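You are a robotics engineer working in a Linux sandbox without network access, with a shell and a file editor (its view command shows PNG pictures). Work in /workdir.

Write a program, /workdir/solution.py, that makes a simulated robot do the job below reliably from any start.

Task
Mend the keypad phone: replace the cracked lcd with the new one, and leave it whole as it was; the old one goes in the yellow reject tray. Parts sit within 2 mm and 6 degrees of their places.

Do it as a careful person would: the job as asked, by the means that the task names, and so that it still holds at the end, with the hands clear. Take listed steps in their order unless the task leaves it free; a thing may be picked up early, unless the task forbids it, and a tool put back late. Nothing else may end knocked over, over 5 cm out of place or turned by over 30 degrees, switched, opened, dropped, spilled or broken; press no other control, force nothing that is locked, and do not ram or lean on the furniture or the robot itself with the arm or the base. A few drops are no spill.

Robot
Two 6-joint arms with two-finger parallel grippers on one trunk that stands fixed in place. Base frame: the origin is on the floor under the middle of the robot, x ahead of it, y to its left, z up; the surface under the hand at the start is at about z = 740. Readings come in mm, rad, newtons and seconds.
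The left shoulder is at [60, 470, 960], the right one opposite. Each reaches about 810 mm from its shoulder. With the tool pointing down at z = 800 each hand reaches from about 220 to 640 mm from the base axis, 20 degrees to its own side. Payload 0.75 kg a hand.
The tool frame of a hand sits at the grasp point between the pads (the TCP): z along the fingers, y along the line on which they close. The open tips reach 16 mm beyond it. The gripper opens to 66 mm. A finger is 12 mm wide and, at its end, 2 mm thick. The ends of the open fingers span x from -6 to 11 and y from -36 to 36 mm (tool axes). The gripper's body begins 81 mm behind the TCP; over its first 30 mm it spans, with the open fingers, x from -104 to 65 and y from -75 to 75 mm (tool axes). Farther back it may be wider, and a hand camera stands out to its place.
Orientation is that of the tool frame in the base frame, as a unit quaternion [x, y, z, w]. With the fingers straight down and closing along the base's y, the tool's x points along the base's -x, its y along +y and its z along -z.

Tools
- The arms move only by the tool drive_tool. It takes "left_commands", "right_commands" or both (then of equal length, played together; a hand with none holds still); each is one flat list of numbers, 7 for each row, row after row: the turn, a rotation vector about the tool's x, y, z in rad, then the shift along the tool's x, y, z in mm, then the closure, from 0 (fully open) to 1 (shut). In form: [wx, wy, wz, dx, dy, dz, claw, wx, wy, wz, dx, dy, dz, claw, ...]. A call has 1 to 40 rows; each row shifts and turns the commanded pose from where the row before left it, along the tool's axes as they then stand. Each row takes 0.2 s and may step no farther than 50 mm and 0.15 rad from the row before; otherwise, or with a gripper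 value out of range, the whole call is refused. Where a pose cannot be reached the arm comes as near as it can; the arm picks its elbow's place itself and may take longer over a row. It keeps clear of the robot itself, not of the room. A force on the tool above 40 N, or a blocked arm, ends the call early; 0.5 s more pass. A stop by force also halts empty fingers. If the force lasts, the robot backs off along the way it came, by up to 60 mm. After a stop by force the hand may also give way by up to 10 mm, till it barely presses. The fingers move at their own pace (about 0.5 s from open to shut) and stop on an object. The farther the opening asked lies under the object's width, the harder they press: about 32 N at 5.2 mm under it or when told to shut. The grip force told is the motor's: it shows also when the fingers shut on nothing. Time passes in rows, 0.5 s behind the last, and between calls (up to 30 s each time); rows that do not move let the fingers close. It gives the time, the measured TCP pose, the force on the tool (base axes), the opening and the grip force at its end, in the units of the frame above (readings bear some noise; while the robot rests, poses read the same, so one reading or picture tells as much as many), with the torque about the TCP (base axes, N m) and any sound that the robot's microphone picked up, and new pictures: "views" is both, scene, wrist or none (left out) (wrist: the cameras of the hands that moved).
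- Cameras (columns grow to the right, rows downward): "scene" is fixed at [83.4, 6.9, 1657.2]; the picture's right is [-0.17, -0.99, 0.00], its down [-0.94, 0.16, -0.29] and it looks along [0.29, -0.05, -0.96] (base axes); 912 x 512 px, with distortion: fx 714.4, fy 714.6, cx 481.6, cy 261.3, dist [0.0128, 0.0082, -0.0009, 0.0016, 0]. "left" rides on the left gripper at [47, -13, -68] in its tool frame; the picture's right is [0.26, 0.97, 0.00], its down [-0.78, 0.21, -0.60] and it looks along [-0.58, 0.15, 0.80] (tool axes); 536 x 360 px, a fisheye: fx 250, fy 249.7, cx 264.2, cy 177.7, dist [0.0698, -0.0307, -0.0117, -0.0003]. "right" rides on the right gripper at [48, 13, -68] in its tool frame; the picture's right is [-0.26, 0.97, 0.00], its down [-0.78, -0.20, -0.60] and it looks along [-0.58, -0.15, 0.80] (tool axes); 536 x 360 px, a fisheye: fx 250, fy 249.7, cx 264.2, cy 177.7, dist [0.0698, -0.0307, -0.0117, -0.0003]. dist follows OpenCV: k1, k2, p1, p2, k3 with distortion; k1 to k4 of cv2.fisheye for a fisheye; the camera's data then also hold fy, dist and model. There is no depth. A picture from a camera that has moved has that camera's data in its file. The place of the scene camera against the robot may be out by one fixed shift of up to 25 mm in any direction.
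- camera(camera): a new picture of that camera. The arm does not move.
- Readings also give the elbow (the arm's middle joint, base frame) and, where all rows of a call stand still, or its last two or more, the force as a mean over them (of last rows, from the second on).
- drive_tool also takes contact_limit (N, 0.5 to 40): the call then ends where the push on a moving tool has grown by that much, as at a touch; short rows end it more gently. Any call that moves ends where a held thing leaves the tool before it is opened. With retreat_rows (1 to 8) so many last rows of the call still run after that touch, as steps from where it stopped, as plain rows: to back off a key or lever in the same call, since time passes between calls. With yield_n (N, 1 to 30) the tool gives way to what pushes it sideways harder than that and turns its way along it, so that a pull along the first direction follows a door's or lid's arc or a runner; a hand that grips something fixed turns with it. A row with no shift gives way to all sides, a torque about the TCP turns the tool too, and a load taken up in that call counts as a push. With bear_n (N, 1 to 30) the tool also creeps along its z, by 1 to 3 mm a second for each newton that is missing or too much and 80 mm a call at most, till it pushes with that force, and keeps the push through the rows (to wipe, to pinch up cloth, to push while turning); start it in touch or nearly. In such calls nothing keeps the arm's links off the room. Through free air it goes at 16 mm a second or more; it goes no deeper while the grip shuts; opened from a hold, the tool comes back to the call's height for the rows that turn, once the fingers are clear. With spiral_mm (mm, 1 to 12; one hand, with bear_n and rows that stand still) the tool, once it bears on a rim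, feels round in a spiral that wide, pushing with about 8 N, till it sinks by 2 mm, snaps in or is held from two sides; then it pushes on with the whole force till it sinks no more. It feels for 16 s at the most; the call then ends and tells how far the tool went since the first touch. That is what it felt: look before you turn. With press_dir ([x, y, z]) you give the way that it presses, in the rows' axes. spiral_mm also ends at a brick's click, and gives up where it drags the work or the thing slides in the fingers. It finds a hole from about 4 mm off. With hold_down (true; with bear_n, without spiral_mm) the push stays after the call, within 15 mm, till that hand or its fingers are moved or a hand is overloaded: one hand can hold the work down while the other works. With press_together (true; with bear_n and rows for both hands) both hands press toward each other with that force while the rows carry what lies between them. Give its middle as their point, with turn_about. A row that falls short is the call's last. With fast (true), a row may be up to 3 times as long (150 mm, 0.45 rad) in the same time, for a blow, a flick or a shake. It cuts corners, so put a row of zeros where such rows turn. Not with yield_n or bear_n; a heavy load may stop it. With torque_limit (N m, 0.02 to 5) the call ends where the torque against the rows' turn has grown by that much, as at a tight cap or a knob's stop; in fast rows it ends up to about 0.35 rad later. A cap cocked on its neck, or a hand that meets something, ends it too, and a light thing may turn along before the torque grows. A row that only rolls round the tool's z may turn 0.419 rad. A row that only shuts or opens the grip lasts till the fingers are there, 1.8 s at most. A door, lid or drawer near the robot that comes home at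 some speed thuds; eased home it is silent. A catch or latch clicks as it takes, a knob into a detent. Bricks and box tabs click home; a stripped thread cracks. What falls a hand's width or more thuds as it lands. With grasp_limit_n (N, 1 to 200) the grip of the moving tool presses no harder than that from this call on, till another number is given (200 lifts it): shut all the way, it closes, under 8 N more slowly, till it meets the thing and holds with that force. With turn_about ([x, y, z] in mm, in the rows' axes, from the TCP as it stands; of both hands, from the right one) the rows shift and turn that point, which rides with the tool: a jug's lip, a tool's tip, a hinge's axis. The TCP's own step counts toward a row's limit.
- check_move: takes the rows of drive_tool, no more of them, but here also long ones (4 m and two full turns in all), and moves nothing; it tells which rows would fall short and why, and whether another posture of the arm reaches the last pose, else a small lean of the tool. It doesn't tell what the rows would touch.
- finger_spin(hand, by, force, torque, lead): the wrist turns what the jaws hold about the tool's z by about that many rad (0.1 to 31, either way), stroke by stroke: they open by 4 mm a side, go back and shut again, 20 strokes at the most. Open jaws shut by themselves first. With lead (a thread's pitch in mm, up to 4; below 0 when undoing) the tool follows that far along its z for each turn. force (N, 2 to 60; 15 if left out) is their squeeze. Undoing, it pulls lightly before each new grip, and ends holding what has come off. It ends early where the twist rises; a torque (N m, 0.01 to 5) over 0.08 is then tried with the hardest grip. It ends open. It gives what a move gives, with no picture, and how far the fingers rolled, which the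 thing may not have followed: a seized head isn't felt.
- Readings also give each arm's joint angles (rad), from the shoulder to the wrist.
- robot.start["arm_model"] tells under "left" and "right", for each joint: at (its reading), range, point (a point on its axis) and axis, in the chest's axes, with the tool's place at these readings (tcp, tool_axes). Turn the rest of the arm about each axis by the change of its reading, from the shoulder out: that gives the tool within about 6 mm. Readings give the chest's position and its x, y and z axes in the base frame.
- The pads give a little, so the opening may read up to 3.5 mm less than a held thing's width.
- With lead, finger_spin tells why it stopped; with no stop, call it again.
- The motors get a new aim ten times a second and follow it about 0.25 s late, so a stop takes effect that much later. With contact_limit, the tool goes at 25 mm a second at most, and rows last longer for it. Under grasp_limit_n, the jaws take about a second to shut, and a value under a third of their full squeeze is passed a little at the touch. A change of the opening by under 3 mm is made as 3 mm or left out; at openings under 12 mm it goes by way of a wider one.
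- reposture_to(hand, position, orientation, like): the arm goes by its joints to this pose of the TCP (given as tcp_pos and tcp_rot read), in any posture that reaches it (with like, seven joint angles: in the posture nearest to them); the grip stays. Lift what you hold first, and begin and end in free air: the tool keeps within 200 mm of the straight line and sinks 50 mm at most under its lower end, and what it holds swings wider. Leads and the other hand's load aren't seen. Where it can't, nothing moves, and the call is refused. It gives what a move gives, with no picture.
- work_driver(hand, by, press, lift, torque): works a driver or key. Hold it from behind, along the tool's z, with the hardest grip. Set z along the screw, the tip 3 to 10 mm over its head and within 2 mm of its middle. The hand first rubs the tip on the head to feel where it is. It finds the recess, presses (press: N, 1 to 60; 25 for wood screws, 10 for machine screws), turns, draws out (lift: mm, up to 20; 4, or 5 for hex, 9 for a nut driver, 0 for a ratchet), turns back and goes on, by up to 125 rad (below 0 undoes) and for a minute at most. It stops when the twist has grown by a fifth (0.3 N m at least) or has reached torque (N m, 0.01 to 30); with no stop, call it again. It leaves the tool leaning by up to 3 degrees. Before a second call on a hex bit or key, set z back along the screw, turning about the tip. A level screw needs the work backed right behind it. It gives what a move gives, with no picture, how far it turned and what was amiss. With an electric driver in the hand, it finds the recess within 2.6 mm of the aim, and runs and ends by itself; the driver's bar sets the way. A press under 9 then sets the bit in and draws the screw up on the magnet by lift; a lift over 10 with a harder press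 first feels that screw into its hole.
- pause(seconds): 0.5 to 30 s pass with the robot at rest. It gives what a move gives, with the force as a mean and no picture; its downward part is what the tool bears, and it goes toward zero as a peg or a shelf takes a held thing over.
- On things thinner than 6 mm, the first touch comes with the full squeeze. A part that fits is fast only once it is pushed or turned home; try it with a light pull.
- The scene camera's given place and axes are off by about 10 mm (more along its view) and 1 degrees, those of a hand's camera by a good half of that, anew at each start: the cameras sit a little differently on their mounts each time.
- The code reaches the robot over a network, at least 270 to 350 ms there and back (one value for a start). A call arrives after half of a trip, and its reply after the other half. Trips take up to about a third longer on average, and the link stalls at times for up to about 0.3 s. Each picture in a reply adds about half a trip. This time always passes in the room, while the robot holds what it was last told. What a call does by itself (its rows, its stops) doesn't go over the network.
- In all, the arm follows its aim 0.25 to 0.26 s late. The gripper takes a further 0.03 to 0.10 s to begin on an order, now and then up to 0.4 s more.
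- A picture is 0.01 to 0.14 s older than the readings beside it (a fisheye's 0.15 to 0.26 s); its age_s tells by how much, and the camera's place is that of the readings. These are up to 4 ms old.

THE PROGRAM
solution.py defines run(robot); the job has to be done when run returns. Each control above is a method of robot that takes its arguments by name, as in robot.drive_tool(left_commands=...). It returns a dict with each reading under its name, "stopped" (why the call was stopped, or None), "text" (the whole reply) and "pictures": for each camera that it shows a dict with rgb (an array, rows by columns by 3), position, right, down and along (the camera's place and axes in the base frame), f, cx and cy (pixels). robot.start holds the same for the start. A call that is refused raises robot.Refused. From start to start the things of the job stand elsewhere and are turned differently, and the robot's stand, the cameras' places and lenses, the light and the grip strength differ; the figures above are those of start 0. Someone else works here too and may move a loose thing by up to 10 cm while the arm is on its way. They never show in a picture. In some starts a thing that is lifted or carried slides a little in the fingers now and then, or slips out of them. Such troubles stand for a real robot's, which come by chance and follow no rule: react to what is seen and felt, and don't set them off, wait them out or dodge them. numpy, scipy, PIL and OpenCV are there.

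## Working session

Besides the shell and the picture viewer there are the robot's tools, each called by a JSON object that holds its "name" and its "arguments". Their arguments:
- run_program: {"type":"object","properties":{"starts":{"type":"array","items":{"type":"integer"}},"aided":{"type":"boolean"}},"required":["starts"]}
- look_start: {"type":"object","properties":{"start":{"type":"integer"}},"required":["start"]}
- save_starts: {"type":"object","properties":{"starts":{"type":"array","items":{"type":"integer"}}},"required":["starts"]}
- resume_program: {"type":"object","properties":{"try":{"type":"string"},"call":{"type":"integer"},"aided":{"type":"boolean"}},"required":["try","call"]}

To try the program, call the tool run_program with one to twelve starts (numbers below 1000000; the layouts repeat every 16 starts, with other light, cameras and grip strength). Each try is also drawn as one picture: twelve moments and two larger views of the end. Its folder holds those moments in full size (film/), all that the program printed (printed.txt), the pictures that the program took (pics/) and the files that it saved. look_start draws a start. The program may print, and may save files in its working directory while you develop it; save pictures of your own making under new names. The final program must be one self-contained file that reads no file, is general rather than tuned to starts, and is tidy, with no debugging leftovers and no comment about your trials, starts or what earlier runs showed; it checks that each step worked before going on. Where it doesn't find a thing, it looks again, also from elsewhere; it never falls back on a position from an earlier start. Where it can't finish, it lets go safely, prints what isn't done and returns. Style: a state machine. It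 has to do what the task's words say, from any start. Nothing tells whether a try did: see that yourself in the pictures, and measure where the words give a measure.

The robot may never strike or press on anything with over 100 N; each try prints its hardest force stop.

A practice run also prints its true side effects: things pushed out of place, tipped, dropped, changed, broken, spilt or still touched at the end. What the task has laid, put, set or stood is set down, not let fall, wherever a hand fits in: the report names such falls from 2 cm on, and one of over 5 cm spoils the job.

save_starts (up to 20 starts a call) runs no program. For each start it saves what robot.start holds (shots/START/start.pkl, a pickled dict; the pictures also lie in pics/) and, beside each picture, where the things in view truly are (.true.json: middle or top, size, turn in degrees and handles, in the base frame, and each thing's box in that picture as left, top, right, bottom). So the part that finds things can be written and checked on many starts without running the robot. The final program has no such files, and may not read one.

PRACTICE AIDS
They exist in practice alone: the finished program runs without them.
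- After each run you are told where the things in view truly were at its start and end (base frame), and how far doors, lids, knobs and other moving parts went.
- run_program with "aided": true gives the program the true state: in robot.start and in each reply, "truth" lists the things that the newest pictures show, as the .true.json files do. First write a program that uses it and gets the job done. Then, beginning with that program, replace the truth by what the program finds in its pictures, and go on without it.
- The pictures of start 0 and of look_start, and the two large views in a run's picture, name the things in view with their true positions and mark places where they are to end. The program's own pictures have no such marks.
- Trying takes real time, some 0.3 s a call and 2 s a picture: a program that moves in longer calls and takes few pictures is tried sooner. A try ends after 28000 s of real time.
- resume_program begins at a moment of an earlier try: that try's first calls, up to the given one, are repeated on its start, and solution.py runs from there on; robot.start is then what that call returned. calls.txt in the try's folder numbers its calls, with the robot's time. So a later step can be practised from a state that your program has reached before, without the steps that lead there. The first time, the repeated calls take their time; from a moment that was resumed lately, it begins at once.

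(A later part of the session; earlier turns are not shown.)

```bash
cd /workdir; cat src/f_job.py; cat dev/trace.py
```

```text
# ------------------------------------------------------ looking, picking, placing

VIEW_HEIGHT = 70.0
CARRY_HEIGHT = TABLE + 36.0 + 28.0        # of a carried part's underside; the phone's top is 36 mm up
HOLDER = (200.0, 56.0)
IN_PHONE = {'mat': shift(27.0, 0.0, 1.0), 'lcd': shift(-27.0, 0.0, -1.5)}
LOOKOUTS = ((330.0, 130.0, 960.0, -20.0), (290.0, 130.0, 960.0, 5.0), (330.0, 290.0, 920.0, -10.0),
            (330.0, 60.0, 880.0, -15.0), (260.0, 160.0, 880.0, 0.0))


class Bench:
    """The hands and the things, with the skills that the job is made of."""

    def __init__(self, robot):
        self.robot = robot
        self.hands = [Hand(robot, side) for side in ('left', 'right')]
        self.grasps = [Grasp(hand, flip, tilt)
                       for hand in self.hands for flip in (0.0, 180.0) for tilt in range(0, -33, -4)]
        self.things = self.fascia, self.mat, self.cracked, self.new, self.tray = new_things()
        self.phone = None

    # -- moving about

    def aside(self, hand, x, y, z, tilt=0.0):
        """Take a hand to a pose on its own side."""
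        goal = shift(x, y * np.sign(hand.shoulder[1]), z) @ DOWN @ turn('y', tilt)
        if np.linalg.norm(gap(goal, hand.pose)[3:]) > 30.0:
            hand.fly(goal, CARRY_HEIGHT + 40.0)

    def rest(self, hand):
        self.aside(hand, 230.0, 430.0, 1030.0)

    def make_way(self, hand):
        for other in self.hands:
            if other is not hand:
                self.rest(other)

    def carry(self, hand, place):
        """Take the held part to above a place; tell the tool's pose that would put it there."""
        goal = place @ inverse(hand.hold)
        under = apply(goal @ hand.hold, hand.part.hull())[:, 2].min()
        hand.fly(goal, goal[2, 3] + CARRY_HEIGHT - under)
        return goal

    # -- looking

    def overviews(self):
        """Pictures of the whole table: from the scene camera, then from the hands."""
        for hand in self.hands:
            self.rest(hand)
        yield Picture(self.robot.camera(camera='scene')['pictures']['scene'])
        for hand in self.hands:
            hand.set_opening(16.0)
        for lookout in LOOKOUTS:
            for hand in self.hands:
                self.make_way(hand)
                self.aside(hand, *lookout)
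                yield hand.masked(hand.look())

    def survey(self, *things):
        """Find roughly where those of the things are whose place is not known."""
        missing = [thing for thing in things if thing.pose is None]
        for picture in self.overviews() if missing else ():
            for thing in missing:
                twins = [t.pose for t in self.things if t.edges is thing.edges and t.pose is not None]
                fits = [fit for fit in thing.search(picture, (420.0, 0.0, thing.top), 450.0)
                        if all(apart(fit.pose, twin) > 50.0 for twin in twins)]
                if fits:
                    seen, eye = max(fits, key=lambda fit: fit.count).pose, picture.camera[:3, 3]
                    ray = seen[:3, 3] - eye
                    thing.pose = lying(*(eye + ray * (thing.top - eye[2]) / ray[2]), yaw_of(seen))
            missing = [thing for thing in missing if thing.pose is None]
            if not missing:
                return
        if missing:
            raise Mishap('the %s was not found' % missing[0].name)

    def sight(self, thing, hand, close=True):
        """Look at a thing and put its pose right; tell how far off it was."""
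        picture, before = hand.masked(hand.look()), thing.pose
        fit = locate(picture, thing.edges, before, *((4.0, 3.0, 2.0) if close else (9.0, 8.0, 8.0)))
        fits = [fit] if thing.agrees(picture, fit) else []
        if not (fits and close):
            fits += thing.search(picture, before[:3, 3], 150.0)
        if not fits:
            thing.pose = None
            raise Mishap('the %s is not where it was' % thing.name)
        thing.pose = max(fits, key=lambda fit: fit.count).pose
        if thing is self.tray and abs(wrapped(yaw_of(thing.pose) - yaw_of(before))) > 90.0:
            thing.pose = thing.pose @ turn('z', 180.0)
        return np.abs(apply(thing.pose, thing.hull()) - apply(before, thing.hull())).max()

    def view(self, thing, grasp=None):
        """Bring an empty hand over a thing, and find it well."""
        self.survey(thing)
        grasp = grasp or min(self.grasps, key=lambda g: g.cost(thing.pose, -40.0))
        hand = grasp.hand
        self.make_way(hand)
        for _ in range(4):
            if np.isinf(grasp.cost(thing.pose, -40.0)):
                break
            goal = hand.leaned(grasp.on(lying(*thing.pose[:3, 3], yaw_of(thing.pose))) @ shift(z=-VIEW_HEIGHT))
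            hand.fly(raised(goal, 20.0), CARRY_HEIGHT + 30.0)
            if hand.opening < FULL_OPENING - 4.0:
                hand.set_opening(FULL_OPENING)
            hand.land(goal)
            if self.sight(thing, hand, close=False) < 20.0:
                return
        raise Mishap('the %s has moved' % thing.name)

    def check_hold(self, hand):
        """Look how the part sits in the fingers; tell the picture."""
        picture = hand.look()
        fit = locate(picture, hand.part.edges, hand.pose @ hand.hold, 4.0, 1.0, 2.0, (2, 8, 2, 5, 1, 3))
        if not hand.part.agrees(picture, fit):
            raise Mishap('the %s sits badly in the fingers' % hand.part.name)
        hand.hold = inverse(hand.pose) @ fit.pose
        return picture

    # -- picking

    def straddle(self, part, grasp):
        """Lower the open fingers on either side of a part, to the depth for its grasp."""
        hand = grasp.hand
        hand.set_opening(part.spread)
        hand.land(raised(grasp.on(part.pose), 13.0))
        if self.sight(part, hand) > 12.0:
            raise Mishap('the %s has moved' % part.name)
        depth, leeway = np.mean(part.depths) + hand.deeper, np.ptp(part.depths) / 2
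        for _ in range(5):
            hand.land(raised(grasp.on(part.pose, depth), 9.0))
            if apart(grasp.on(part.pose, depth), hand.pose) > 2.5:
                continue
            for _ in range(3):
                free = hand.sink(grasp.on(part.pose, depth))
                if self.sight(part, hand) > 6.0:
                    raise Mishap('the %s has moved' % part.name)
                tips = apply(inverse(part.pose) @ hand.pose, TIP)
                short = tips[2] - apply(grasp.on(np.eye(4), depth), TIP)[2]
                if short < leeway or not free:
                    break
            if abs(short) < leeway and abs(tips[0]) < 3.0 and abs(tips[1]) < 2.2:
                return
            hand.lift(14.0)
        raise Mishap('the fingers did not get round the %s' % part.name)

    def pick(self, part, grasp):
        """Grasp a part and lift it clear; tell a picture from there."""
        hand = grasp.hand
        self.view(part, grasp)
        if np.isinf(grasp.cost(part.pose, 0.0)):
            raise Mishap('the %s lies too far for this grasp' % part.name)
        self.straddle(part, grasp)
        if part.seat is None and grasp is part.grasp:
            part.seat = part.pose
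        hand.set_opening(0.0)
        if not -3.8 < hand.opening - part.width < 0.3:
            hand.deeper = np.clip(hand.deeper + (0.6 if hand.opening < part.width else -0.6), -1.8, 1.8)
            hand.set_opening(part.spread)
            raise Mishap('the fingers did not close on the %s alone' % part.name)
        hand.part, hand.hold, hand.grasp = part, inverse(hand.pose) @ part.pose, grasp
        start = hand.pose[2, 3]
        hand.lift(18.0)
        if hand.pose[2, 3] < start + 6.0:
            hand.travel(raised(hand.command, 12.0))
        if hand.pose[2, 3] < start + 6.0:
            hand.let_go()
            raise Mishap('the %s does not come off' % part.name)
        return self.check_hold(hand)

    def fetch(self, part, grasps, places):
        """Pick a part up with one of the grasps that reach one of the places; tell that grasp.

        Where no grasp reaches both, the part is first set down where one can take it over.
        """
        self.survey(part)
        onward = [g for g in grasps if np.isfinite(g.cost(places, 0.0).min())]
        if not onward:
            raise Stuck('the place for the %s is out of reach' % part.name)
        if not any(np.isfinite(g.cost(part.pose)) for g in onward):
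            self.park(part, onward, shift(self.phone[0, 3] - 85.0, 0.0))
        grasp = min(onward, key=lambda g: g.cost(part.pose, 0.0) + g.cost(places, 0.0).min())
        self.pick(part, grasp)
        return grasp

    def grasps_for(self, part):
        """A part that is to go back is taken out with the grasp that will put it back."""
        return [part.grasp] if part.grasp and part.seat is None else self.grasps

    # -- placing

    def free_spots(self, part, near):
        """Poses on the table, no farther off than the phone, that keep clear of all things known; the nearest first."""
        points = grid(np.arange(self.phone[0, 3], NEAREST, -8.0), self.phone[1, 3] + np.arange(-250.0, 251.0, 10.0),
                      TABLE + part.height)
        spots, costs = [], []
        for yaw in (0.0, -50.0, 50.0):
            spots.append(np.tile(turn('z', yaw_of(self.phone) + yaw), (len(points), 1, 1)))
            spots[-1][:, :3, 3] = points
            costs.append(np.hypot(*(points - near[:3, 3]).T[:2]) + 6.0 * abs(yaw))
        spots = np.concatenate(spots)[np.argsort(np.concatenate(costs))]
        taken = [(t.pose, t.footprint) for t in self.things if t.pose is not None] + [(self.phone, HOLDER)]
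        for place, size in taken:
            local = inverse(place) @ spots
            room = part.room() @ local[:, :2, :3].transpose(0, 2, 1) + local[:, None, :2, 3]
            spots = spots[~(np.abs(room) < np.array(size) / 2 + 9.0).all(2).any(1)]
        return spots

    def park(self, part, onward, near):
        """Move a part to a free spot near a pose, where one of these grasps reaches it."""
        self.survey(part)
        spots = self.free_spots(part, near)
        spots = spots[np.any([np.isfinite(g.cost(spots, 14.0)) for g in onward], axis=0)]
        costs = {g: g.cost(part.pose, 0.0) + np.min(g.cost(spots, 14.0), initial=np.inf) for g in self.grasps_for(part)}
        grasp = min(costs, key=costs.get)
        if np.isinf(costs[grasp]):
            raise Stuck('there is no room within reach for the %s' % part.name)
        self.set_down(grasp.hand, self.pick(part, grasp), spots)

    def set_down(self, hand, picture, spots):
        """Put the held part on the first of these spots that the hand reaches and that shows bare."""
        part, surface = hand.part, Surface(hand.masked(picture))
        spots = spots[np.isfinite(hand.grasp.cost(spots, 14.0))]
        spot = next((s for s in spots if surface.covered(apply(s, part.room())) <= 3), None)
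        if spot is None:
            raise Stuck('there is no bare spot for the %s' % part.name)
        if lean_of(hand.pose @ hand.hold) < 8.0:
            spot = pose((turn('z', yaw_of(spot) - yaw_of(hand.pose @ hand.hold)) @ hand.pose @ hand.hold)[:3, :3],
                        spot[:3, 3])
        self.lower(hand, self.carry(hand, spot))

    def lower(self, hand, goal):
        """Bring the held part down till it is borne, let go, and see where it lies."""
        part = hand.part
        hand.land(raised(goal, 14.0))
        hand.sink(raised(goal, 5.0))
        if not hand.touch_down(16.0):
            raise Mishap('nothing bears the %s' % part.name)
        hand.let_go()
        self.sight(part, hand)

    def press_home(self, hand, goal):
        """Slide the held part to its seat under a light load, then press ever harder."""
        part, want = hand.part, 2.5 if hand.part.snaps else 1.5
        for _ in range(36):
            miss, load = gap(goal, hand.pose), hand.load()
            off = np.hypot(miss[3], miss[4])
            if hand.has_heard('snap') or load > part.push or miss[5] > 3.0:
                return
            if load > want - 1.5 and (off < 0.45 or miss[5] > -0.7):
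                want += 2.5
            step = miss * [0.3, 0.3, 0.7, 1.0, 1.0, 0.0]
            step[3:5] *= min(1.2, 1.2 / (off + 1e-6))
            step[5] = np.clip(0.35 * (load - want), -1.0, 0.6)
            hand.drive([moved(hand.command, step)], still=1)

    def put_in(self, hand):
        """Put the held part in its seat and let go."""
        part = hand.part
        hand.land(raised(self.carry(hand, part.seat), 14.0))
        self.check_hold(hand)
        for _ in range(3):
            goal = part.seat @ inverse(hand.hold)
            hand.heard.clear()
            hand.land(raised(goal, 12.0))
            hand.sink(raised(goal, 3.0))
            self.press_home(hand, goal)
            self.check_hold(hand)
            part.pose = hand.pose @ hand.hold
            if hand.has_heard('snap') or self.is_seated(part):
                break
            hand.lift(14.0)
            self.check_hold(hand)
        else:
            raise Mishap('the %s does not go into its seat' % part.name)
        hand.let_go()
        self.sight(part, hand)

    def is_seated(self, part):
        off = inverse(part.seat) @ part.pose
        return np.hypot(*off[:2, 3]) < 1.6 and off[2, 3] < 1.2 and abs(yaw_of(off)) < 3.0 and lean_of(off) < 3.0

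    def is_in_tray(self, part):
        local = apply(inverse(self.tray.pose) @ part.pose, part.hull())
        return (np.abs(local[:, :2]) < (self.tray.length / 2, self.tray.width / 2)).all() and local[:, 2].min() < -10.0


# -------------------------------------------------------------------- the job

class State(Enum):
    PREPARE = 'get the hands ready'
    FIND = 'find the phone, the new LCD and the tray'
    FASCIA_OFF = 'take the fascia off'
    MAT_OFF = 'take the key mat off'
    NOTE_SEAT = 'see where the LCD sits'
    REJECT_LCD = 'put the cracked LCD in the tray'
    FIT_LCD = 'fit the new LCD'
    FIT_MAT = 'fit the key mat'
    FIT_FASCIA = 'fit the fascia'
    DONE = 'done'


class Job(Bench):
    """One method for each state; it does that step and tells the next state."""

    def prepare(self):
        for hand in self.hands:
            hand.anchor()
            if hand.calibrate().share < 0.6:
                self.aside(hand, *LOOKOUTS[1])
                raise Mishap('the fingers do not show well')
        return State.FIND

    def find(self):
        self.survey(self.fascia, self.new, self.tray)
        for thing in (self.tray, self.new, self.fascia):
            self.view(thing)
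        self.phone = self.fascia.pose
        self.mat.pose, self.cracked.pose = self.phone @ IN_PHONE['mat'], self.phone @ IN_PHONE['lcd']
        self.fascia.grasp, self.mat.grasp = self.best_grasp(self.fascia.pose), self.best_grasp(self.mat.pose)
        self.new.grasp = self.best_grasp(self.cracked.pose, self.new.pose)
        return State.FASCIA_OFF

    def best_grasp(self, seat, *others):
        """The handiest grasp at a seat; if there is one that also reaches the other places, that."""
        for places in ([seat, *others], [seat]):
            grasp = min(self.grasps, key=lambda g: g.cost(places).max())
            if np.isfinite(grasp.cost(places).max()):
                return grasp
        raise Stuck('the phone is out of reach')

    def put_aside(self, part):
        """Park a part on its hand's side, leaving the middle free for passing things over."""
        side = np.sign(part.grasp.hand.shoulder[1])
        self.park(part, [part.grasp], shift(self.phone[0, 3] - 70.0, side * 190.0))

    def fascia_off(self):
        self.put_aside(self.fascia)
        return State.MAT_OFF

    def mat_off(self):
        self.put_aside(self.mat)
        return State.NOTE_SEAT

    def note_seat(self):
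        self.view(self.cracked, self.new.grasp)
        self.straddle(self.cracked, self.new.grasp)
        self.new.seat = self.cracked.pose
        self.new.grasp.hand.lift(20.0)
        return State.REJECT_LCD

    def tray_places(self):
        floor = self.tray.pose @ shift(z=4.0 + self.cracked.height - self.tray.height)
        return np.array([floor @ turn('z', yaw) @ shift(-7.0) for yaw in range(0, 360, 15)])

    def reject_lcd(self):
        part = self.cracked
        self.view(self.tray)
        grasp = self.fetch(part, self.grasps, self.tray_places())
        for _ in range(4):
            places = self.tray_places()
            if np.isinf(grasp.cost(places, 0.0).min()):
                raise Mishap('the tray has moved out of reach')
            goal = self.carry(grasp.hand, places[grasp.cost(places, 0.0).argmin()])
            if self.sight(self.tray, grasp.hand) < 8.0:
                break
        else:
            raise Mishap('the tray keeps moving')
        self.lower(grasp.hand, goal)
        if not self.is_in_tray(part):
            raise Mishap('the cracked LCD is not in the tray')
        return State.FIT_LCD

    def fit(self, part):
        self.fetch(part, [part.grasp], [part.seat])
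        self.put_in(part.grasp.hand)
        if not self.is_seated(part):
            raise Mishap('the %s does not lie in its seat' % part.name)

    def fit_lcd(self):
        self.fit(self.new)
        return State.FIT_MAT

    def fit_mat(self):
        self.fit(self.mat)
        return State.FIT_FASCIA

    def fit_fascia(self):
        self.fit(self.fascia)
        return State.DONE

    def recover(self):
        """After a mishap: get the hands free of what they touch, and set down what they hold."""
        for hand in self.hands:
            if hand.adrift:
                hand.anchor()
            if hand.pose[2, 3] < CARRY_HEIGHT + 10.0:
                hand.lift(25.0)
            if hand.part:
                hand.part.pose = None
                self.set_down(hand, hand.look(), self.free_spots(hand.part, hand.pose))

    def withdraw(self):
        for hand in self.hands:
            self.rest(hand)


def run(robot):
    job, state, mishaps, shaken = Job(robot), State.PREPARE, Counter(), False
    while state is not State.DONE and mishaps[state] <= 6:
        try:
            if shaken:
                job.recover()
                shaken = False
            state = getattr(job, state.name.lower())()
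        except Mishap as mishap:
            print('While trying to %s: %s.' % (state.value, mishap))
            mishaps[state] += 1
            shaken = True
        except Stuck as stuck:
            print('Cannot %s: %s.' % (state.value, stuck))
            break
    job.withdraw()
    steps = list(State)
    left = [step.value for step in steps[steps.index(state):-1]]
    print('Not done: %s.' % '; '.join(left) if left else 'The phone is mended.')


# ===== development trace (not in the final program)
import pickle as _pk, time as _time, functools as _ft, traceback as _tb
np.set_printoptions(precision=2, suppress=True, linewidth=200)
_LOG=open('log.txt','w'); _REC=[]; _D=[0]; _N=[0]; _T0=_time.time(); WALL=2400; _LAST={}; _JOB=[None]; _TRUTH={}
def log(*a): print('%4d'%_N[0],' '*_D[0],*a,file=_LOG); _LOG.flush()
def f1(v): return '['+' '.join(f'{a:.1f}' for a in v)+']'
def pp(t): return 'None' if t is None else f1(t[:3,3])+f' yaw {yaw_of(t):.1f} rp '+f1(np.degrees([np.arcsin(t[2,1]),-np.arcsin(t[2,0])]))
def gg(a,b):
    g=gap(a,b); return f1(g[3:])+f1(np.degrees(g[:3]))
def extra(o):
    return [l for l in o['text'].split('\n') if not l.startswith(('time','left_','right_','chest','left joints','right joints')) and l.strip()]
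def tt(name):
    t=_TRUTH.get(name.lower().replace('tray','reject tray')); return '' if t is None else f"TRUE {t.get('centre')} y{t.get('yaw')} t{t.get('tilt')} {t.get('foot_top_z')}"
class _Proxy:
    def __init__(s,r): s.r=r; s.start=r.start; s.Refused=r.Refused
    def __getattr__(s,n):
        def f(**k):
            if _time.time()-_T0>WALL: raise SystemExit('watchdog')
            o=getattr(s.r,n)(**k); _N[0]+=1
            if o.get('pictures'):
                _TRUTH.clear()
                for t in o.get('truth',[]) or []: _TRUTH[t['name']]=t
            if n=='camera': _REC.append(dict(n=_N[0],tag='scene',data=o['pictures']['scene'],pose=None,fits=[]))
            if n!='camera' and (o.get('stopped') or extra(o)): log('!!',o.get('stopped') or '',extra(o))
            return o
        return f
def _wrap(cls,name,before=None,after=None):
    f0=getattr(cls,name)
    def f(self,*a,**k):
        if before: before(self,*a,**k)
        _D[0]+=1
        try: r=f0(self,*a,**k)
        finally: _D[0]-=1
        if after: after(self,r,*a,**k)
        return r
    setattr(cls,name,f)
def _hs(h): return f"{h.side[0]} {f1(h.pose[:3,3])} F{f1(h.wrench[3:])} op {h.opening}"
def _look(h,r): _REC.append(dict(n=_N[0],tag='',side=h.side,data=h.reply['pictures'][h.side],pose=h.pose,mount=h.mount,opening=h.opening,truth=dict(_TRUTH),fits=[],hold=h.hold if h.part else None,part=h.part and h.part.name))
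_wrap(Hand,'look',after=_look)
def _agr(t,r,p,f):
    if _REC: _REC[-1]['fits'].append((t.name,f.pose,f.share,f.count,r))
    _LAST.setdefault('f',[]).append('%.2f/%d%s'%(f.share,f.count,'' if r else 'x'))
_wrap(Thing,'agrees',after=_agr)
def _fs(): return ' '.join(_LAST.pop('f',[]))
_wrap(Hand,'fly',after=lambda h,r,g,fl: log('fly',_hs(h),'goal',f1(g[:3,3]),'floor %.0f'%fl,'strain',f1(h.strain(h.pose))))
_wrap(Hand,'land',after=lambda h,r,g: log('land',_hs(h),'miss',gg(g,h.pose),'trail',f1(h.trail[3:])))
_wrap(Hand,'sink',after=lambda h,r,g,**k: log('sink',r,_hs(h),'miss',gg(g,h.pose),'load %.1f'%h.load()))
_wrap(Hand,'touch_down',after=lambda h,r,m: log('touch',r,_hs(h),'part',pp(h.pose@h.hold),'load %.1f'%h.load()))
_wrap(Hand,'lift',before=lambda h,*a,**k:_LAST.update(p=h.pose),after=lambda h,r,*a,**k: log('lift',_hs(h),'by',gg(h.pose,_LAST['p'])))
_wrap(Hand,'set_opening',after=lambda h,r,w: log('open',w,_hs(h),h.grip) if w<1 else None)
_wrap(Hand,'calibrate',after=lambda h,r: log('calibrate',h.side,'%.2f'%r.share,f1(h.mount[:3,3])))
_wrap(Bench,'survey',after=lambda b,r,*t: log('survey',_fs(),*[x.name+pp(x.pose) for x in t]) if 'f' in _LAST else None)
def _sight(b,r,t,h,**k):
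    _REC[-1]['tag']=t.name; s=getattr(t,'seat',None)
    log('SIGHT',t.name,_fs(),'off %.1f'%r,pp(t.pose),'tips',f1(apply(inverse(t.pose)@h.pose,TIP)),('seat '+pp(inverse(s)@t.pose)) if s is not None and apart(s,t.pose)<15 else '',tt(t.name))
_wrap(Bench,'sight',after=_sight)
def _hold(b,r,h):
    _REC[-1]['tag']='hold '+h.part.name; s=h.part.seat; P=h.pose@h.hold
    log('HOLD',h.part.name,_fs(),pp(h.grasp.tool@h.hold),('seat '+pp(inverse(s)@P)) if s is not None and apart(s,P)<15 else '',tt(h.part.name))
_wrap(Bench,'check_hold',after=_hold)
_wrap(Bench,'pick',before=lambda b,p,g: log('PICK',p.name,g.hand.side,'tilt',g.tilt,'strain',f1(g.hand.strain(g.on(p.pose)))))
_wrap(Bench,'lower',before=lambda b,h,g: log('LOWER',h.part.name,pp(g@h.hold)))
_wrap(Bench,'press_home',before=lambda b,h,g:_LAST.update(press=(h,g)),after=lambda b,r,h,g:_LAST.pop('press'))
def _drv(h,r,*a,**k):
    if 'press' in _LAST and h.part: log('  .',pp(inverse(h.part.seat)@h.pose@h.hold),'load %.1f'%h.load(),'F',f1(h.wrench[3:]),'op',h.opening)
_wrap(Hand,'drive',after=_drv)
def _dump(j,name):
    r=j.robot; j.robot=None
    for h in j.hands: h.robot=None; h._r,h.reply=h.reply,{k:v for k,v in h.reply.items() if k not in('pictures','truth')}
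    try:
        idx={id(g):i for i,g in enumerate(j.grasps)}
        _pk.dump(dict(hands=[{k:v for k,v in vars(h).items() if k not in('part','grasp','_r')} for h in j.hands],things=[(t.pose,getattr(t,'seat',None),idx.get(id(getattr(t,'grasp',None)))) for t in j.things],phone=j.phone,state=name),open('state%d.pkl'%_N[0],'wb'))
    finally:
        j.robot=r
        for h in j.hands: h.robot=r; h.reply=h._r
def _st(n):
    def f(j):
        _LAST.pop('press',None); log('=====',n,'t',max(h.reply['time'] for h in j.hands),'wall %.0f'%(_time.time()-_T0),'cpu %.0f'%_time.process_time()); _dump(j,n); _pk.dump(_REC,open('rec.pkl','wb'))
    return f
for _s in list(State)[:-1]: _wrap(Job,_s.name.lower(),before=_st(_s.name.lower()))
_wrap(Job,'recover',before=_st('recover')); _wrap(Job,'withdraw',before=_st('withdraw'))
_mi=Mishap.__init__
def _mis(self,*a): log('MISHAP',*a,_fs()); _mi(self,*a)
Mishap.__init__=_mis
_run=run; RESUME=None
def run(robot):
    global Job
    robot=_Proxy(robot)
    if RESUME:
        S=_pk.load(open(RESUME,'rb')); _N[0]=int(re.findall(r'state(\d+)',RESUME)[0]); real=robot.start
        robot.start=dict(_pk.load(open('/workdir/shots/0/start.pkl','rb'))); i0=Job.__init__
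        def init(j,r):
            i0(j,r)
            for h,d in zip(j.hands,S['hands']): vars(h).update(d); h.robot=r
            for t,(p,s,g) in zip(j.things,S['things']): t.pose=p; t.seat=s; t.grasp=None if g is None else j.grasps[g]
            j.phone=S['phone']
        Job.__init__=init; Job.prepare=lambda j: State[S['state'].upper()]
    try: _run(robot)
    except Exception: log(_tb.format_exc()); raise
    finally: _pk.dump(_REC,open('rec.pkl','wb')); log('end wall %.0f'%(_time.time()-_T0))
```

View /workdir/start0/pics/000_scene.png

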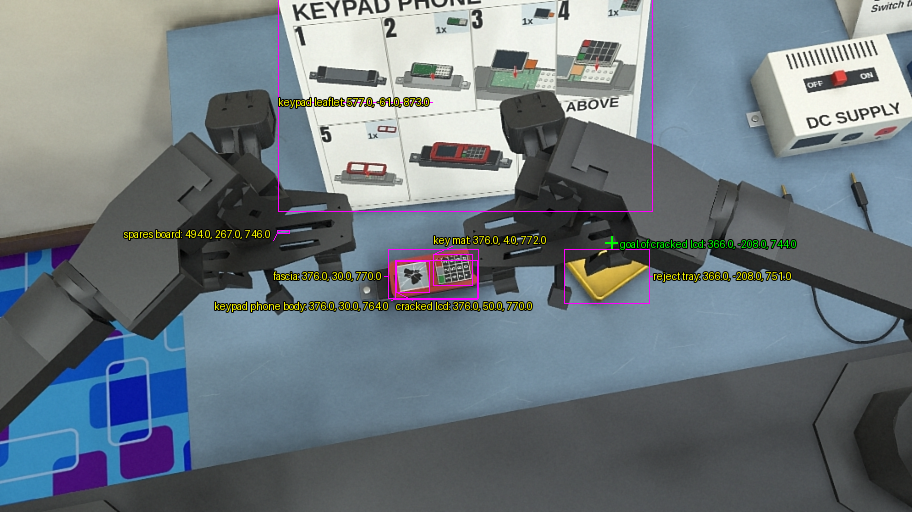

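```bash
cd /workdir; ls runs | tail -12; cat dev/lg.sh; cat dev/sh.py; cat dev/t29.py; dev/lg.sh 030_start3 0 400 'land|fly|lift' | head -90
```

```text
027_start15
027_start3
027_start7
027_start8
028_start0
028_start13
029_start0
029_start10
030_start0
030_start12
030_start13
030_start3
#!/bin/bash
# lg.sh run from to [pattern to drop]
awk -v a=${2:-0} -v b=${3:-99999} '$1>=a && $1<=b' /workdir/runs/$1/log.txt | grep -v "${4:-^XXX}" | sed -e 's/ F\[[^]]*\]//; s/ trail \[[^]]*\]//; s/  */ /g; s/\.0,/,/g' | cut -c1-${W:-230}
# sh.py run:n,n,... run:n ... [-z]   show recorded pictures with their fits
from off import *
import sys
TH={t.name:t for t in new_things()}
def getpic(r,mask=True):
    if r['pose'] is None: return Picture(r['data'])
    p=Picture(r['data'],r['pose']@r['mount'])
    if mask and not r.get('tag','').startswith('hold'):
        for hull in finger_hulls(r['opening']): p.hide(apply(r['pose'],hull))
    return p
def rec(run,n):
    return min(recs(run),key=lambda r:abs(r['n']-n))
if __name__=='__main__':
    z='-z' in sys.argv; ims=[]
    for a in sys.argv[1:]:
        if ':' not in a: continue
        run,ns=a.split(':')
        for n in ns.split(','):
            r=rec(run,int(n)); p=getpic(r); fs=sorted(r['fits'],key=lambda f:-f[3])[:1]
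            h,w=p.rgb.shape[:2]
            im=overlay(p,[(TH[f[0]].edges,f[1]) for f in fs],2 if z else 1,(150,10,400,290) if z else (0,0,w,h),mask=not z)
            cv2.putText(im,f"{run} {r['n']} "+' '.join('%.2f'%f[2] for f in fs),(4,14),0,0.5,(255,255,0)); ims.append(im)
    sheet(ims,4 if z else 3)
from t23 import *
class R:
    Refused=Exception; start=pickle.load(open('/workdir/shots/0/start.pkl','rb'))
LAY={0:(496,260,-78,366,-208),1:(278,168,-66,351,-85),2:(397,142,-53,320,-284),3:(333,344,-120,373,-145),4:(352,119,-58,425,-213),5:(359,332,-56,543,-161),6:(333,262,-126,346,-138),7:(345,238,-110,383,-204),8:(320,155,-97,345,-155),9:(323,258,-74,342,-118),10:(567,301,-102,424,-85),11:(346,152,-105,439,-255),12:(500,164,-95,521,7),13:(398,161,-92,327,-244),14:(374,217,-112,493,-56),15:(364,53,-105,376,-258)}
rng=np.random.default_rng(0)
def plan(s,noise=0):
    j=Job(R); e=lambda: shift(*rng.normal(0,noise,2)); j.fascia.pose=e()@true(s,'fascia'); L=LAY[s]
    j.new.pose=e()@lying(*L[:2],757,L[2])@shift(-7); T=true(s,'reject tray'); j.tray.pose=e()@(T if T is not None else lying(*L[3:],762,-90))
    j.view=lambda *a:None; j.find()
    out=[f"{s} {f1(j.phone[:2,3])}"]
    def pick(part,g):
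        out.append(f'{part.name[:3]}:{g.hand.side[0]}{g.tilt}'); g.hand.part=part; g.hand.grasp=g
        if part.seat is None and g is part.grasp: part.seat=part.pose
    def sd(h,p,spots):
        spots=spots[np.isfinite(h.grasp.cost(spots,14))]; h.part.pose=spots[0]; out.append(f'->({spots[0][0,3]:.0f},{spots[0][1,3]:.0f},{yaw_of(spots[0]):.0f})#{len(spots)}')
    j.pick=pick; j.set_down=sd
    try:
        j.fascia_off(); j.mat_off(); j.new.seat=j.cracked.pose; j.fetch(j.cracked,j.grasps,j.tray_places()); j.cracked.pose=j.tray.pose
        for p in(j.new,j.mat,j.fascia): j.fetch(p,[p.grasp],[p.seat])
    except Stuck as e: out.append('STUCK '+str(e))
    return ' '.join(out)
for s in range(16):
    r=[plan(s,5) for _ in range(10)]
    print(plan(s),'| noisy stuck',sum('STUCK' in x for x in r))
 0 ===== prepare t 0.0 wall 0 cpu 1
 5 calibrate left 0.86 [49.4 -13.2 -64.7]
 10 calibrate right 1.00 [48.8 14.7 -68.6]
 10 ===== find t 15.7 wall 10 cpu 2
 11 fly l [229.6 429.8 1027.7] op 65.9 goal [230.0 430.0 1030.0] floor 844 strain [321.7 13.6]
 12 fly r [231.4 -429.7 1027.8] op 65.9 goal [230.0 -430.0 1030.0] floor 844 strain [322.0 -13.3]
 13 survey 0.97/274 0.75/101 1.00/108 fascia[380.4 143.6 774.0] yaw -90.0 rp [0.0 -0.0] new LCD[342.2 363.6 757.0] yaw -119.6 rp [0.0 -0.0] tray[379.0 -134.3 762.0] yaw -121.5 rp [0.0 -0.0]
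 14 fly r [377.3 -133.5 862.1] op 65.9 goal [380.9 -131.3 868.0] floor 834 strain [477.9 11.6]
 15 land r [379.3 -131.8 845.7] op 65.9 miss [1.6 0.5 2.3][0.6 -0.6 0.0]
 16 SIGHT tray 1.00/81 1.00/81 off 8.4 [371.8 -142.3 761.2] yaw -121.9 rp [0.1 0.4] tips [-9.3 0.9 68.2] TRUE [373, -145, 751.0] y-121.0 t0 [740, 762.0]
 17 fly r [228.4 -430.1 1026.4] op 65.9 goal [230.0 -430.0 1030.0] floor 844 strain [319.1 -12.7]
 18 fly l [338.4 368.0 859.3] op 65.9 goal [343.9 366.7 863.0] floor 834 strain [314.9 80.5]
 19 land l [342.6 366.5 842.3] op 65.9 miss [1.3 0.2 0.7][-0.1 -0.3 0.1]
 20 SIGHT new LCD 0.53/82x 0.96/149 off 18.4 [340.5 346.1 756.8] yaw -121.1 rp [2.5 -1.0] tips [-13.8 -5.8 70.0] TRUE [333, 344, 754.0] y-120.0 t0 [752, 757.0]
 21 fly l [378.2 142.4 874.5] op 65.9 goal [380.4 140.0 880.0] floor 834 strain [472.4 -43.7]
 22 land l [381.0 140.2 857.8] op 65.9 miss [-0.6 -0.2 2.2][-0.2 0.0 -0.4]
 23 SIGHT fascia 0.47/128x 0.99/280 off 22.9 [377.1 121.3 774.5] yaw -91.1 rp [2.2 -1.2] tips [-21.4 5.9 67.3] TRUE [376, 130, 770.0] y-90.0 t0 [767, 774.0]
 24 fly l [376.4 121.4 876.6] op 65.9 goal [377.0 117.7 880.5] floor 834 strain [486.2 -43.5]
 25 land l [377.3 119.5 860.4] op 65.9 miss [-0.3 -1.8 0.1][-0.2 0.0 0.2]
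 26 SIGHT fascia 0.99/274 0.99/274 off 0.6 [376.8 120.8 774.7] yaw -91.1 rp [2.1 -1.1] tips [-1.1 2.9 69.4] TRUE [376, 130, 770.0] y-90.0 t0 [767, 774.0]
 26 ===== fascia_off t 61.0 wall 40 cpu 9
 26 PICK fascia left tilt 0 strain [466.6 -42.6]
 27 fly l [374.0 120.6 866.3] op 65.9 goal [376.7 117.2 880.7] floor 834 strain [488.3 -43.2]
 28 land l [376.6 117.0 860.0] op 65.9 miss [0.1 0.2 0.7][-0.1 0.1 0.2]
 29 SIGHT fascia 0.99/272 0.99/272 off 0.4 [376.8 120.7 774.4] yaw -91.1 rp [2.4 -1.1] tips [1.2 2.6 69.1] TRUE [376, 130, 770.0] y-90.0 t0 [767, 774.0]
 31 land l [376.5 117.1 804.7] op 60.1 miss [-0.5 0.3 -1.2][0.0 -0.1 -0.2]
 32 SIGHT fascia 1.00/266 off 2.8 [374.2 121.3 774.5] yaw -91.3 rp [2.5 -1.4] tips [1.1 3.5 13.7] TRUE [376, 130, 770.0] y-90.0 t0 [767, 774.0]
 33 land l [373.3 119.1 794.2] op 60.1 miss [0.4 -1.1 0.6][0.1 0.0 -0.2]
 36 sink True l [372.1 120.2 784.9] op 60.1 miss [1.6 -2.2 0.9][-0.4 -0.3 -0.2] load -0.4
 37 SIGHT fascia 0.99/263 off 1.0 [373.3 122.0 774.7] yaw -91.4 rp [2.5 -1.5] tips [-1.5 -0.7 -5.8] TRUE [376, 130, 770.0] y-90.0 t0 [767, 774.0]
 38 open 0.0 l [372.7 119.6 785.0] op 48.8 33.7
 39 !! ['heard: pop']
 39 lift l [371.0 120.3 801.1] op 48.8 by [-1.7 0.7 16.1][0.4 0.2 -0.2]
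 40 HOLD fascia 0.96/261 [1.4 0.0 5.5] yaw -0.1 rp [0.6 -0.2] seat [0.3 -1.0 16.3] yaw -0.2 rp [0.1 0.4] TRUE [374, 130, 787.0] y-90.0 t0 [783, 791.0]
 41 !! stopped in row 7 (left hand): the held thing left the tool; the commanded pose is now the measured one ['stopped in row 7 (left hand): the held thing left the tool; the commanded pose is now the measured one']
 41 MISHAP the fascia slipped out of the fingers 
 41 ===== recover t 88.0 wall 54 cpu 11
 42 ===== fascia_off t 89.1 wall 55 cpu 11
 42 PICK fascia left tilt 0 strain [370.8 -37.9]
 43 fly l [281.5 173.6 844.1] op 0.0 goal [285.5 170.7 853.0] floor 834 strain [383.9 -38.9]
 45 land l [285.1 169.5 834.7] op 65.9 miss [0.4 1.2 -1.7][0.1 0.1 0.3]
 46 SIGHT fascia 0.34/97x 0.98/275 off 45.4 [289.0 137.5 747.8] yaw -106.2 rp [2.7 -0.8] tips [-32.1 -10.3 71.8] TRUE [289, 148, 743.0] y-105.0 t0 [740, 747.0]
 47 fly l [286.7 137.7 850.1] op 65.9 goal [288.0 134.1 853.8] floor 834 strain [413.8 -50.5]
 48 land l [288.5 135.0 832.9] op 65.9 miss [-0.5 -0.9 0.9][-0.0 -0.2 -0.1]
 49 SIGHT fascia 0.93/257 0.51/118x off 1.1 [289.1 137.3 747.0] yaw -106.3 rp [3.4 -0.8] tips [-0.3 3.9 69.6] TRUE [289, 148, 743.0] y-105.0 t0 [740, 747.0]
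 51 land l [287.3 133.8 776.1] op 60.1 miss [-0.0 0.6 -0.1][0.2 0.2 0.0]
 52 SIGHT fascia 0.94/252 off 3.4 [286.0 137.9 747.3] yaw -106.4 rp [3.0 -1.1] tips [0.4 3.9 12.4] TRUE [289, 148, 743.0] y-105.0 t0 [740, 747.0]
 53 land l [284.2 136.1 767.6] op 60.1 miss [0.2 -1.3 -0.1][-0.4 0.0 0.1]
 57 sink True l [283.8 135.4 758.8] op 60.1 miss [0.6 -0.6 -0.3][0.0 -0.3 0.1] load -0.1
 58 SIGHT fascia 0.94/250 off 0.7 [285.5 138.5 747.6] yaw -106.4 rp [2.7 -1.1] tips [0.2 -0.1 -4.8] TRUE [289, 148, 743.0] y-105.0 t0 [740, 747.0]
 59 open 0.0 l [284.1 135.3 758.7] op 48.8 32.9
 60 lift l [284.7 134.2 777.5] op 48.8 by [0.6 -1.1 18.8][-0.4 -0.3 -0.0]
 61 HOLD fascia 0.92/246 [-0.4 0.0 4.9] yaw 0.0 rp [0.3 -0.1] TRUE [290, 147, 762.0] y-105.0 t0 [759, 766.0]
 62 fly l [285.2 28.8 820.9] op 48.8 goal [288.1 27.1 758.1] floor 825 strain [491.4 -27.6]
 62 LOWER fascia [288.8 30.8 747.0] yaw -91.1 rp [3.4 -1.5]
 63 land l [286.5 25.8 771.4] op 48.8 miss [1.6 1.3 0.7][-0.0 -0.1 0.4]
 66 sink True l [287.7 27.9 763.6] op 48.8 miss [0.4 -0.8 -0.5][-0.3 -0.4 0.2] load -0.9
 68 touch True l [288.0 27.3 762.7] op 48.8 part [288.7 31.0 751.6] yaw -91.3 rp [3.2 -1.4] load 3.9
 71 lift l [288.1 29.8 779.1] op 60.8 by [0.0 1.9 16.7][0.3 -0.2 0.2]
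 72 SIGHT fascia 0.99/271 off 4.6 [289.8 30.6 747.9] yaw -91.3 rp [2.3 -1.9] tips [-1.7 -0.2 15.6] TRUE [294, 41, 743.0] y-90.0 t0 [740, 747.0]
 72 ===== mat_off t 139.1 wall 81 cpu 14
 72 PICK key mat left tilt 0 strain [486.9 -40.5]
 73 fly l [376.1 92.0 878.3] op 60.8 goal [376.2 90.2 882.2] floor 834 strain [508.0 -40.5]
 75 land l [377.0 90.6 862.0] op 65.9 miss [-0.8 -0.4 0.2][0.1 0.1 -0.4]
 76 SIGHT key mat 0.80/157 0.81/158 0.29/57x 0.47/92x off 4.9 [376.8 92.9 771.7] yaw -91.4 rp [1.3 -1.5] tips [0.6 1.7 74.0] TRUE [376, 104, 772.0] y-90.0 t0 [768, 775.0]
 78 land l [376.5 90.3 800.4] op 48.0 miss [-0.1 -0.6 0.4][0.0 -0.1 -0.3]
 79 SIGHT key mat 0.93/182 off 3.4 [374.0 94.4 774.4] yaw -91.4 rp [2.1 -2.5] tips [1.1 3.2 9.6] TRUE [376, 104, 772.0] y-90.0 t0 [768, 775.0]
 80 land l [374.2 90.9 796.6] op 48.0 miss [-0.8 0.5 0.0][-0.1 0.0 0.2]
 85 sink True l [372.5 92.8 786.8] op 48.0 miss [0.9 -1.4 0.8][-0.3 -0.2 0.4] load -1.0
 86 SIGHT key mat 0.92/180 off 0.8 [373.4 94.8 775.1] yaw -91.7 rp [1.9 -2.5] tips [-1.2 -0.4 -4.4] TRUE [376, 104, 772.0] y-90.0 t0 [768, 775.0]
 87 lift l [371.3 92.8 798.9] op 48.0 by [-1.2 0.0 12.1][-0.1 0.1 0.2]
 88 land l [371.9 91.9 796.8] op 48.0 miss [1.0 -0.2 0.6][0.1 0.1 -0.0]
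 92 sink True l [371.5 92.4 788.2] op 48.0 miss [1.4 -0.7 0.2][-0.1 -0.1 -0.0] load -1.0
 93 SIGHT key mat 0.91/178 off 0.4 [373.4 94.6 774.7] yaw -91.5 rp [1.9 -2.7] tips [-0.8 -1.3 -2.7] TRUE [376, 104, 772.0] y-90.0 t0 [768, 775.0]
 94 open 0.0 l [372.7 92.8 788.0] op 33.9 33.5
 95 lift l [371.5 93.7 803.7] op 33.9 by [-1.2 0.9 15.7][0.2 0.5 -0.2]
 96 HOLD key mat 0.92/181 [0.7 0.2 3.0] yaw 0.2 rp [0.4 0.1] seat [-0.5 -0.6 16.4] yaw 0.1 rp [-0.1 0.4] TRUE [374, 105, 788.0] y-90.0 t0 [784, 792.0]
 97 fly l [295.9 189.7 820.7] op 33.9 goal [296.2 188.5 760.3] floor 826 strain [366.5 -42.0]
 97 LOWER key mat [296.8 190.8 747.2] yaw -91.1 rp [1.8 -2.2]
 98 land l [297.4 188.3 777.7] op 33.9 miss [-1.2 0.2 -3.4][0.1 -0.1 0.1]
 104 sink True l [296.1 188.1 765.8] op 33.9 miss [0.1 0.4 -0.5][0.1 -0.1 0.3] load 0.7
 109 touch True l [295.7 188.2 759.4] op 33.9 part [296.3 190.5 746.3] yaw -91.4 rp [1.8 -2.2] load 7.1
 112 lift l [296.0 187.3 779.1] op 45.6 by [0.0 -0.3 19.4][-0.1 -0.2 0.0]
 113 SIGHT key mat 0.97/190 off 1.0 [297.3 189.9 746.6] yaw -91.3 rp [1.8 -2.4] tips [0.7 -0.1 16.6] TRUE [299, 199, 744.0] y-90.0 t0 [740, 747.0]
 113 ===== note_seat t 203.7 wall 110 cpu 16
 114 fly l [374.3 146.3 872.7] op 45.6 goal [377.3 144.2 878.6] floor 834 strain [465.9 -45.2]
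 116 land l [377.1 143.7 856.9] op 65.9 miss [0.2 0.5 1.7][0.1 0.1 -0.1]
 117 SIGHT cracked LCD 0.90/140 0.19/25x off 1.3 [377.5 148.0 772.3] yaw -90.8 rp [3.4 0.5] tips [-0.2 3.6 68.1] TRUE [376, 150, 770.0] y-90.0 t0 [767, 772.0]
 119 land l [376.4 144.7 800.9] op 48.0 miss [0.1 -0.4 0.4][-0.0 -0.2 0.2]
 120 SIGHT cracked LCD 0.90/141 off 3.6 [374.1 148.2 772.5] yaw -91.2 rp [2.6 -0.6] tips [-0.2 3.6 12.0] TRUE [376, 150, 770.0] y-90.0 t0 [767, 772.0]
```

```bash
cd /workdir; ls runs/030_start3; cat runs/030_start3/printed.txt; tail -5 runs/030_start3/calls.txt | cut -c1-300; grep -ril "fell\|dropp" runs --include=*.txt --include=*.json | head; cat dev/t23.py | head -30; cat dev/t26.py; cat dev/off.py
```

```text
calls.txt
film
film.png
log.txt
pics
printed.txt
rec.pkl
solution.py
state0.pkl
state10.pkl
state113.pkl
state128.pkl
state149.pkl
state150.pkl
state172.pkl
state173.pkl
state26.pkl
state41.pkl
state42.pkl
state72.pkl
While trying to take the fascia off: the fascia slipped out of the fingers.
While trying to put the cracked LCD in the tray: the fingers did not close on the cracked LCD alone.
While trying to put the cracked LCD in the tray: the fingers did not close on the cracked LCD alone.
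Traceback (most recent call last):
  File "solution.py", line 1316, in run
    try: _run(robot)
         ~~~~^^^^^^^
  File "solution.py", line 1205, in run
    state = getattr(job, state.name.lower())()
  File "solution.py", line 1250, in f
    try: r=f0(self,*a,**k)
           ~~^^^^^^^^^^^^^
  File "solution.py", line 1149, in reject_lcd
    grasp = self.fetch(part, self.grasps, self.tray_places())
  File "solution.py", line 973, in fetch
    self.pick(part, grasp)
    ~~~~~~~~~^^^^^^^^^^^^^
  File "solution.py", line 1250, in f
    try: r=f0(self,*a,**k)
           ~~^^^^^^^^^^^^^
  File "solution.py", line 959, in pick
    return self.check_hold(hand)
           ~~~~~~~~~~~~~~~^^^^^^
  File "solution.py", line 1252, in f
    if after: after(self,r,*a,**k)
              ~~~~~^^^^^^^^^^^^^^^
  File "solution.py", line 1277, in _hold
    log('HOLD',h.part.name,_fs(),pp(h.grasp.tool@h.hold),('seat '+pp(inverse(s)@P)) if apart(s,P)<15 else '',tt(h.part.name))
                                                                                       ~~~~~^^^^^
  File "solution.py", line 82, in apart
    return np.hypot(*(a[:2, 3] - b[:2, 3]))
                      ~^^^^^^^
TypeError: 'NoneType' object is not subscriptable
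192 373.2 s drive_tool
193 374.2 s drive_tool
194 376.6 s drive_tool
195 378.9 s drive_tool
196 380.0 s drive_tool
from off import *
import time,json,glob,sys
TR={}
for s in range(16):
    T={}
    for f in glob.glob(f'/workdir/shots/{s}/pics/*.true.json'):
        for t in json.load(open(f))['things']: T[t['name']]=t
    TR[s]=T
def true(s,n):
    t=TR[s%16].get(n)
    if t is None: return None
    return lying(*t['centre'][:2],t['foot_top_z'][1],t['yaw'])@shift(-7 if 'lcd' in n else 0,0,0)
if __name__=='__main__':
  for s in(0,1,2,3,4,5,10,12):
    S=pickle.load(open(f'/workdir/shots/{s}/start.pkl','rb'))
    for r in pickle.load(open(f'/workdir/runs/021_start{s}/sv.pkl','rb')):
        p=Picture(r['data']); out=[]; t0=time.time()
        if r['pose'] is not None:
            for h in finger_hulls(66): p.hide(apply(r['pose'],h),6)
        for th,n,top in((FASCIA,'fascia',774),(MAT,'key mat',775),(LCD,'new lcd',757),(TRAY,'reject tray',762)):
            T=true(s,n)
            for f in th.candidates(p,np.array([420.,0]),450,top):
                d=inverse(T)@f.pose if T is not None else np.eye(4); ok=np.hypot(*d[:2,3])<60
                if ok or f.share>0.4: out.append(f"{n[:5] if ok else '!!'+n[:5]} {f.share:.2f}/{f.count} {np.hypot(*d[:2,3]):.0f},{d[2,3]:.0f} y{yaw_of(d):.0f}")
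        print(s,r['tag'],'%.1fs'%(time.time()-t0),' | '.join(out))
from t23 import *
F,M,O,N,T=new_things()
def masked(r):
    p=Picture(r['data'])
    if r['pose'] is not None:
        for h in finger_hulls(66): p.hide(apply(r['pose'],h),6)
    return p
for s in(0,1,2,3,4,5,10,12):
    for r in pickle.load(open(f'/workdir/runs/021_start{s}/sv.pkl','rb')):
        p=masked(r); out=[]; t0=time.time()
        for th,n in((F,'fascia'),(N,'new lcd'),(T,'reject tray')):
            X=true(s,n); f=th.search(p,[420.,0,th.top],450)
            if f is None: out.append(' '*24); continue
            d=inverse(X)@f.pose if X is not None else np.eye(4); ok=np.hypot(*d[:2,3])<60
            out.append(f"{n[:3] if ok else '!!'+n[:3]} {f.share:.2f}/{f.count} {np.hypot(*d[:2,3]):.0f},{d[2,3]:.0f} y{yaw_of(d):.0f}".ljust(24)+(' b%.3f'%N.blot(p,f) if th is N else ''))
        print(s,r['tag'][:6].ljust(6),'%.1fs'%(time.time()-t0),' | '.join(out))
from lib import *
import pickle
np.set_printoptions(precision=2, suppress=True, linewidth=200)
def f1(v): return '['+' '.join(f'{a:.1f}' for a in v)+']'
def pp(t): return f1(t[:3,3])+f' yaw {yaw_of(t):.1f} rp '+f1(np.degrees([np.arcsin(t[2,1]),-np.arcsin(t[2,0])]))
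def recs(run): return pickle.load(open(f'/workdir/runs/{run}/rec.pkl','rb'))
def pic(r):
    p=Picture(r['data'],r['pose']@r['mount'])
    for hull in finger_hulls(r['opening']): p.hide(apply(r['pose'],hull))
    return p
def rect(r,T,xr,yr,z=0,s=8,gamma=0.7):
    X,Y=np.meshgrid(np.arange(xr[0],xr[1],1/s),np.arange(yr[1],yr[0],-1/s))
    uv=pic(r).project(apply(T,np.stack([X,Y,X*0+z],-1))).astype(np.float32)
    im=cv2.remap(r['data']['rgb'],uv[...,0],uv[...,1],cv2.INTER_CUBIC)[:,:,::-1]
    im=np.ascontiguousarray((255*(im/255.)**gamma).astype(np.uint8))
    for x in range(int(np.ceil(xr[0]/5))*5,int(xr[1]),5):
        u=int(round((x-xr[0])*s))
        if x%10==0: cv2.putText(im,str(x),(u-8,12),0,0.4,(0,255,255))
        for y in range(int(np.ceil(yr[0]/5))*5,int(yr[1]),5):
            v=int(round((yr[1]-y)*s)); cv2.circle(im,(u,v),1,(255,0,255),-1)
            if y%10==0: cv2.putText(im,str(y),(2,v+4),0,0.4,(0,255,255))
    return im
def overlay(p,items,sc=2,crop=(100,0,440,340),mask=True):
    im=p.rgb[:,:,::-1].clip(0,255).astype(np.uint8).copy()
    if mask: im[p.clear==0]=im[p.clear==0]//2+np.uint8([60,0,0])
    im=cv2.resize(im[crop[1]:crop[3],crop[0]:crop[2]],None,fx=sc,fy=sc,interpolation=cv2.INTER_CUBIC)
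    for (e,T),c in zip(items,[(0,255,255),(255,0,255),(0,255,0),(255,255,0)]*3):
        uv,_=e.seen_from(inverse(p.camera)@T).outline(p,inverse(p.camera)@T)
        for a in uv[p.is_clear(uv)]: cv2.circle(im,(int(round((a[0]-crop[0]+.5)*sc-.5)),int(round((a[1]-crop[1]+.5)*sc-.5))),1,c,-1)
    return im
def sheet(ims,cols,out='/workdir/pics/m.png'):
    h=max(i.shape[0] for i in ims); w=max(i.shape[1] for i in ims)
    ims=[cv2.copyMakeBorder(i,0,h-i.shape[0],0,w-i.shape[1],0) for i in ims]
    while len(ims)%cols: ims.append(np.zeros_like(ims[0]))
    cv2.imwrite(out,np.vstack([np.hstack(ims[i:i+cols]) for i in range(0,len(ims),cols)]))
```

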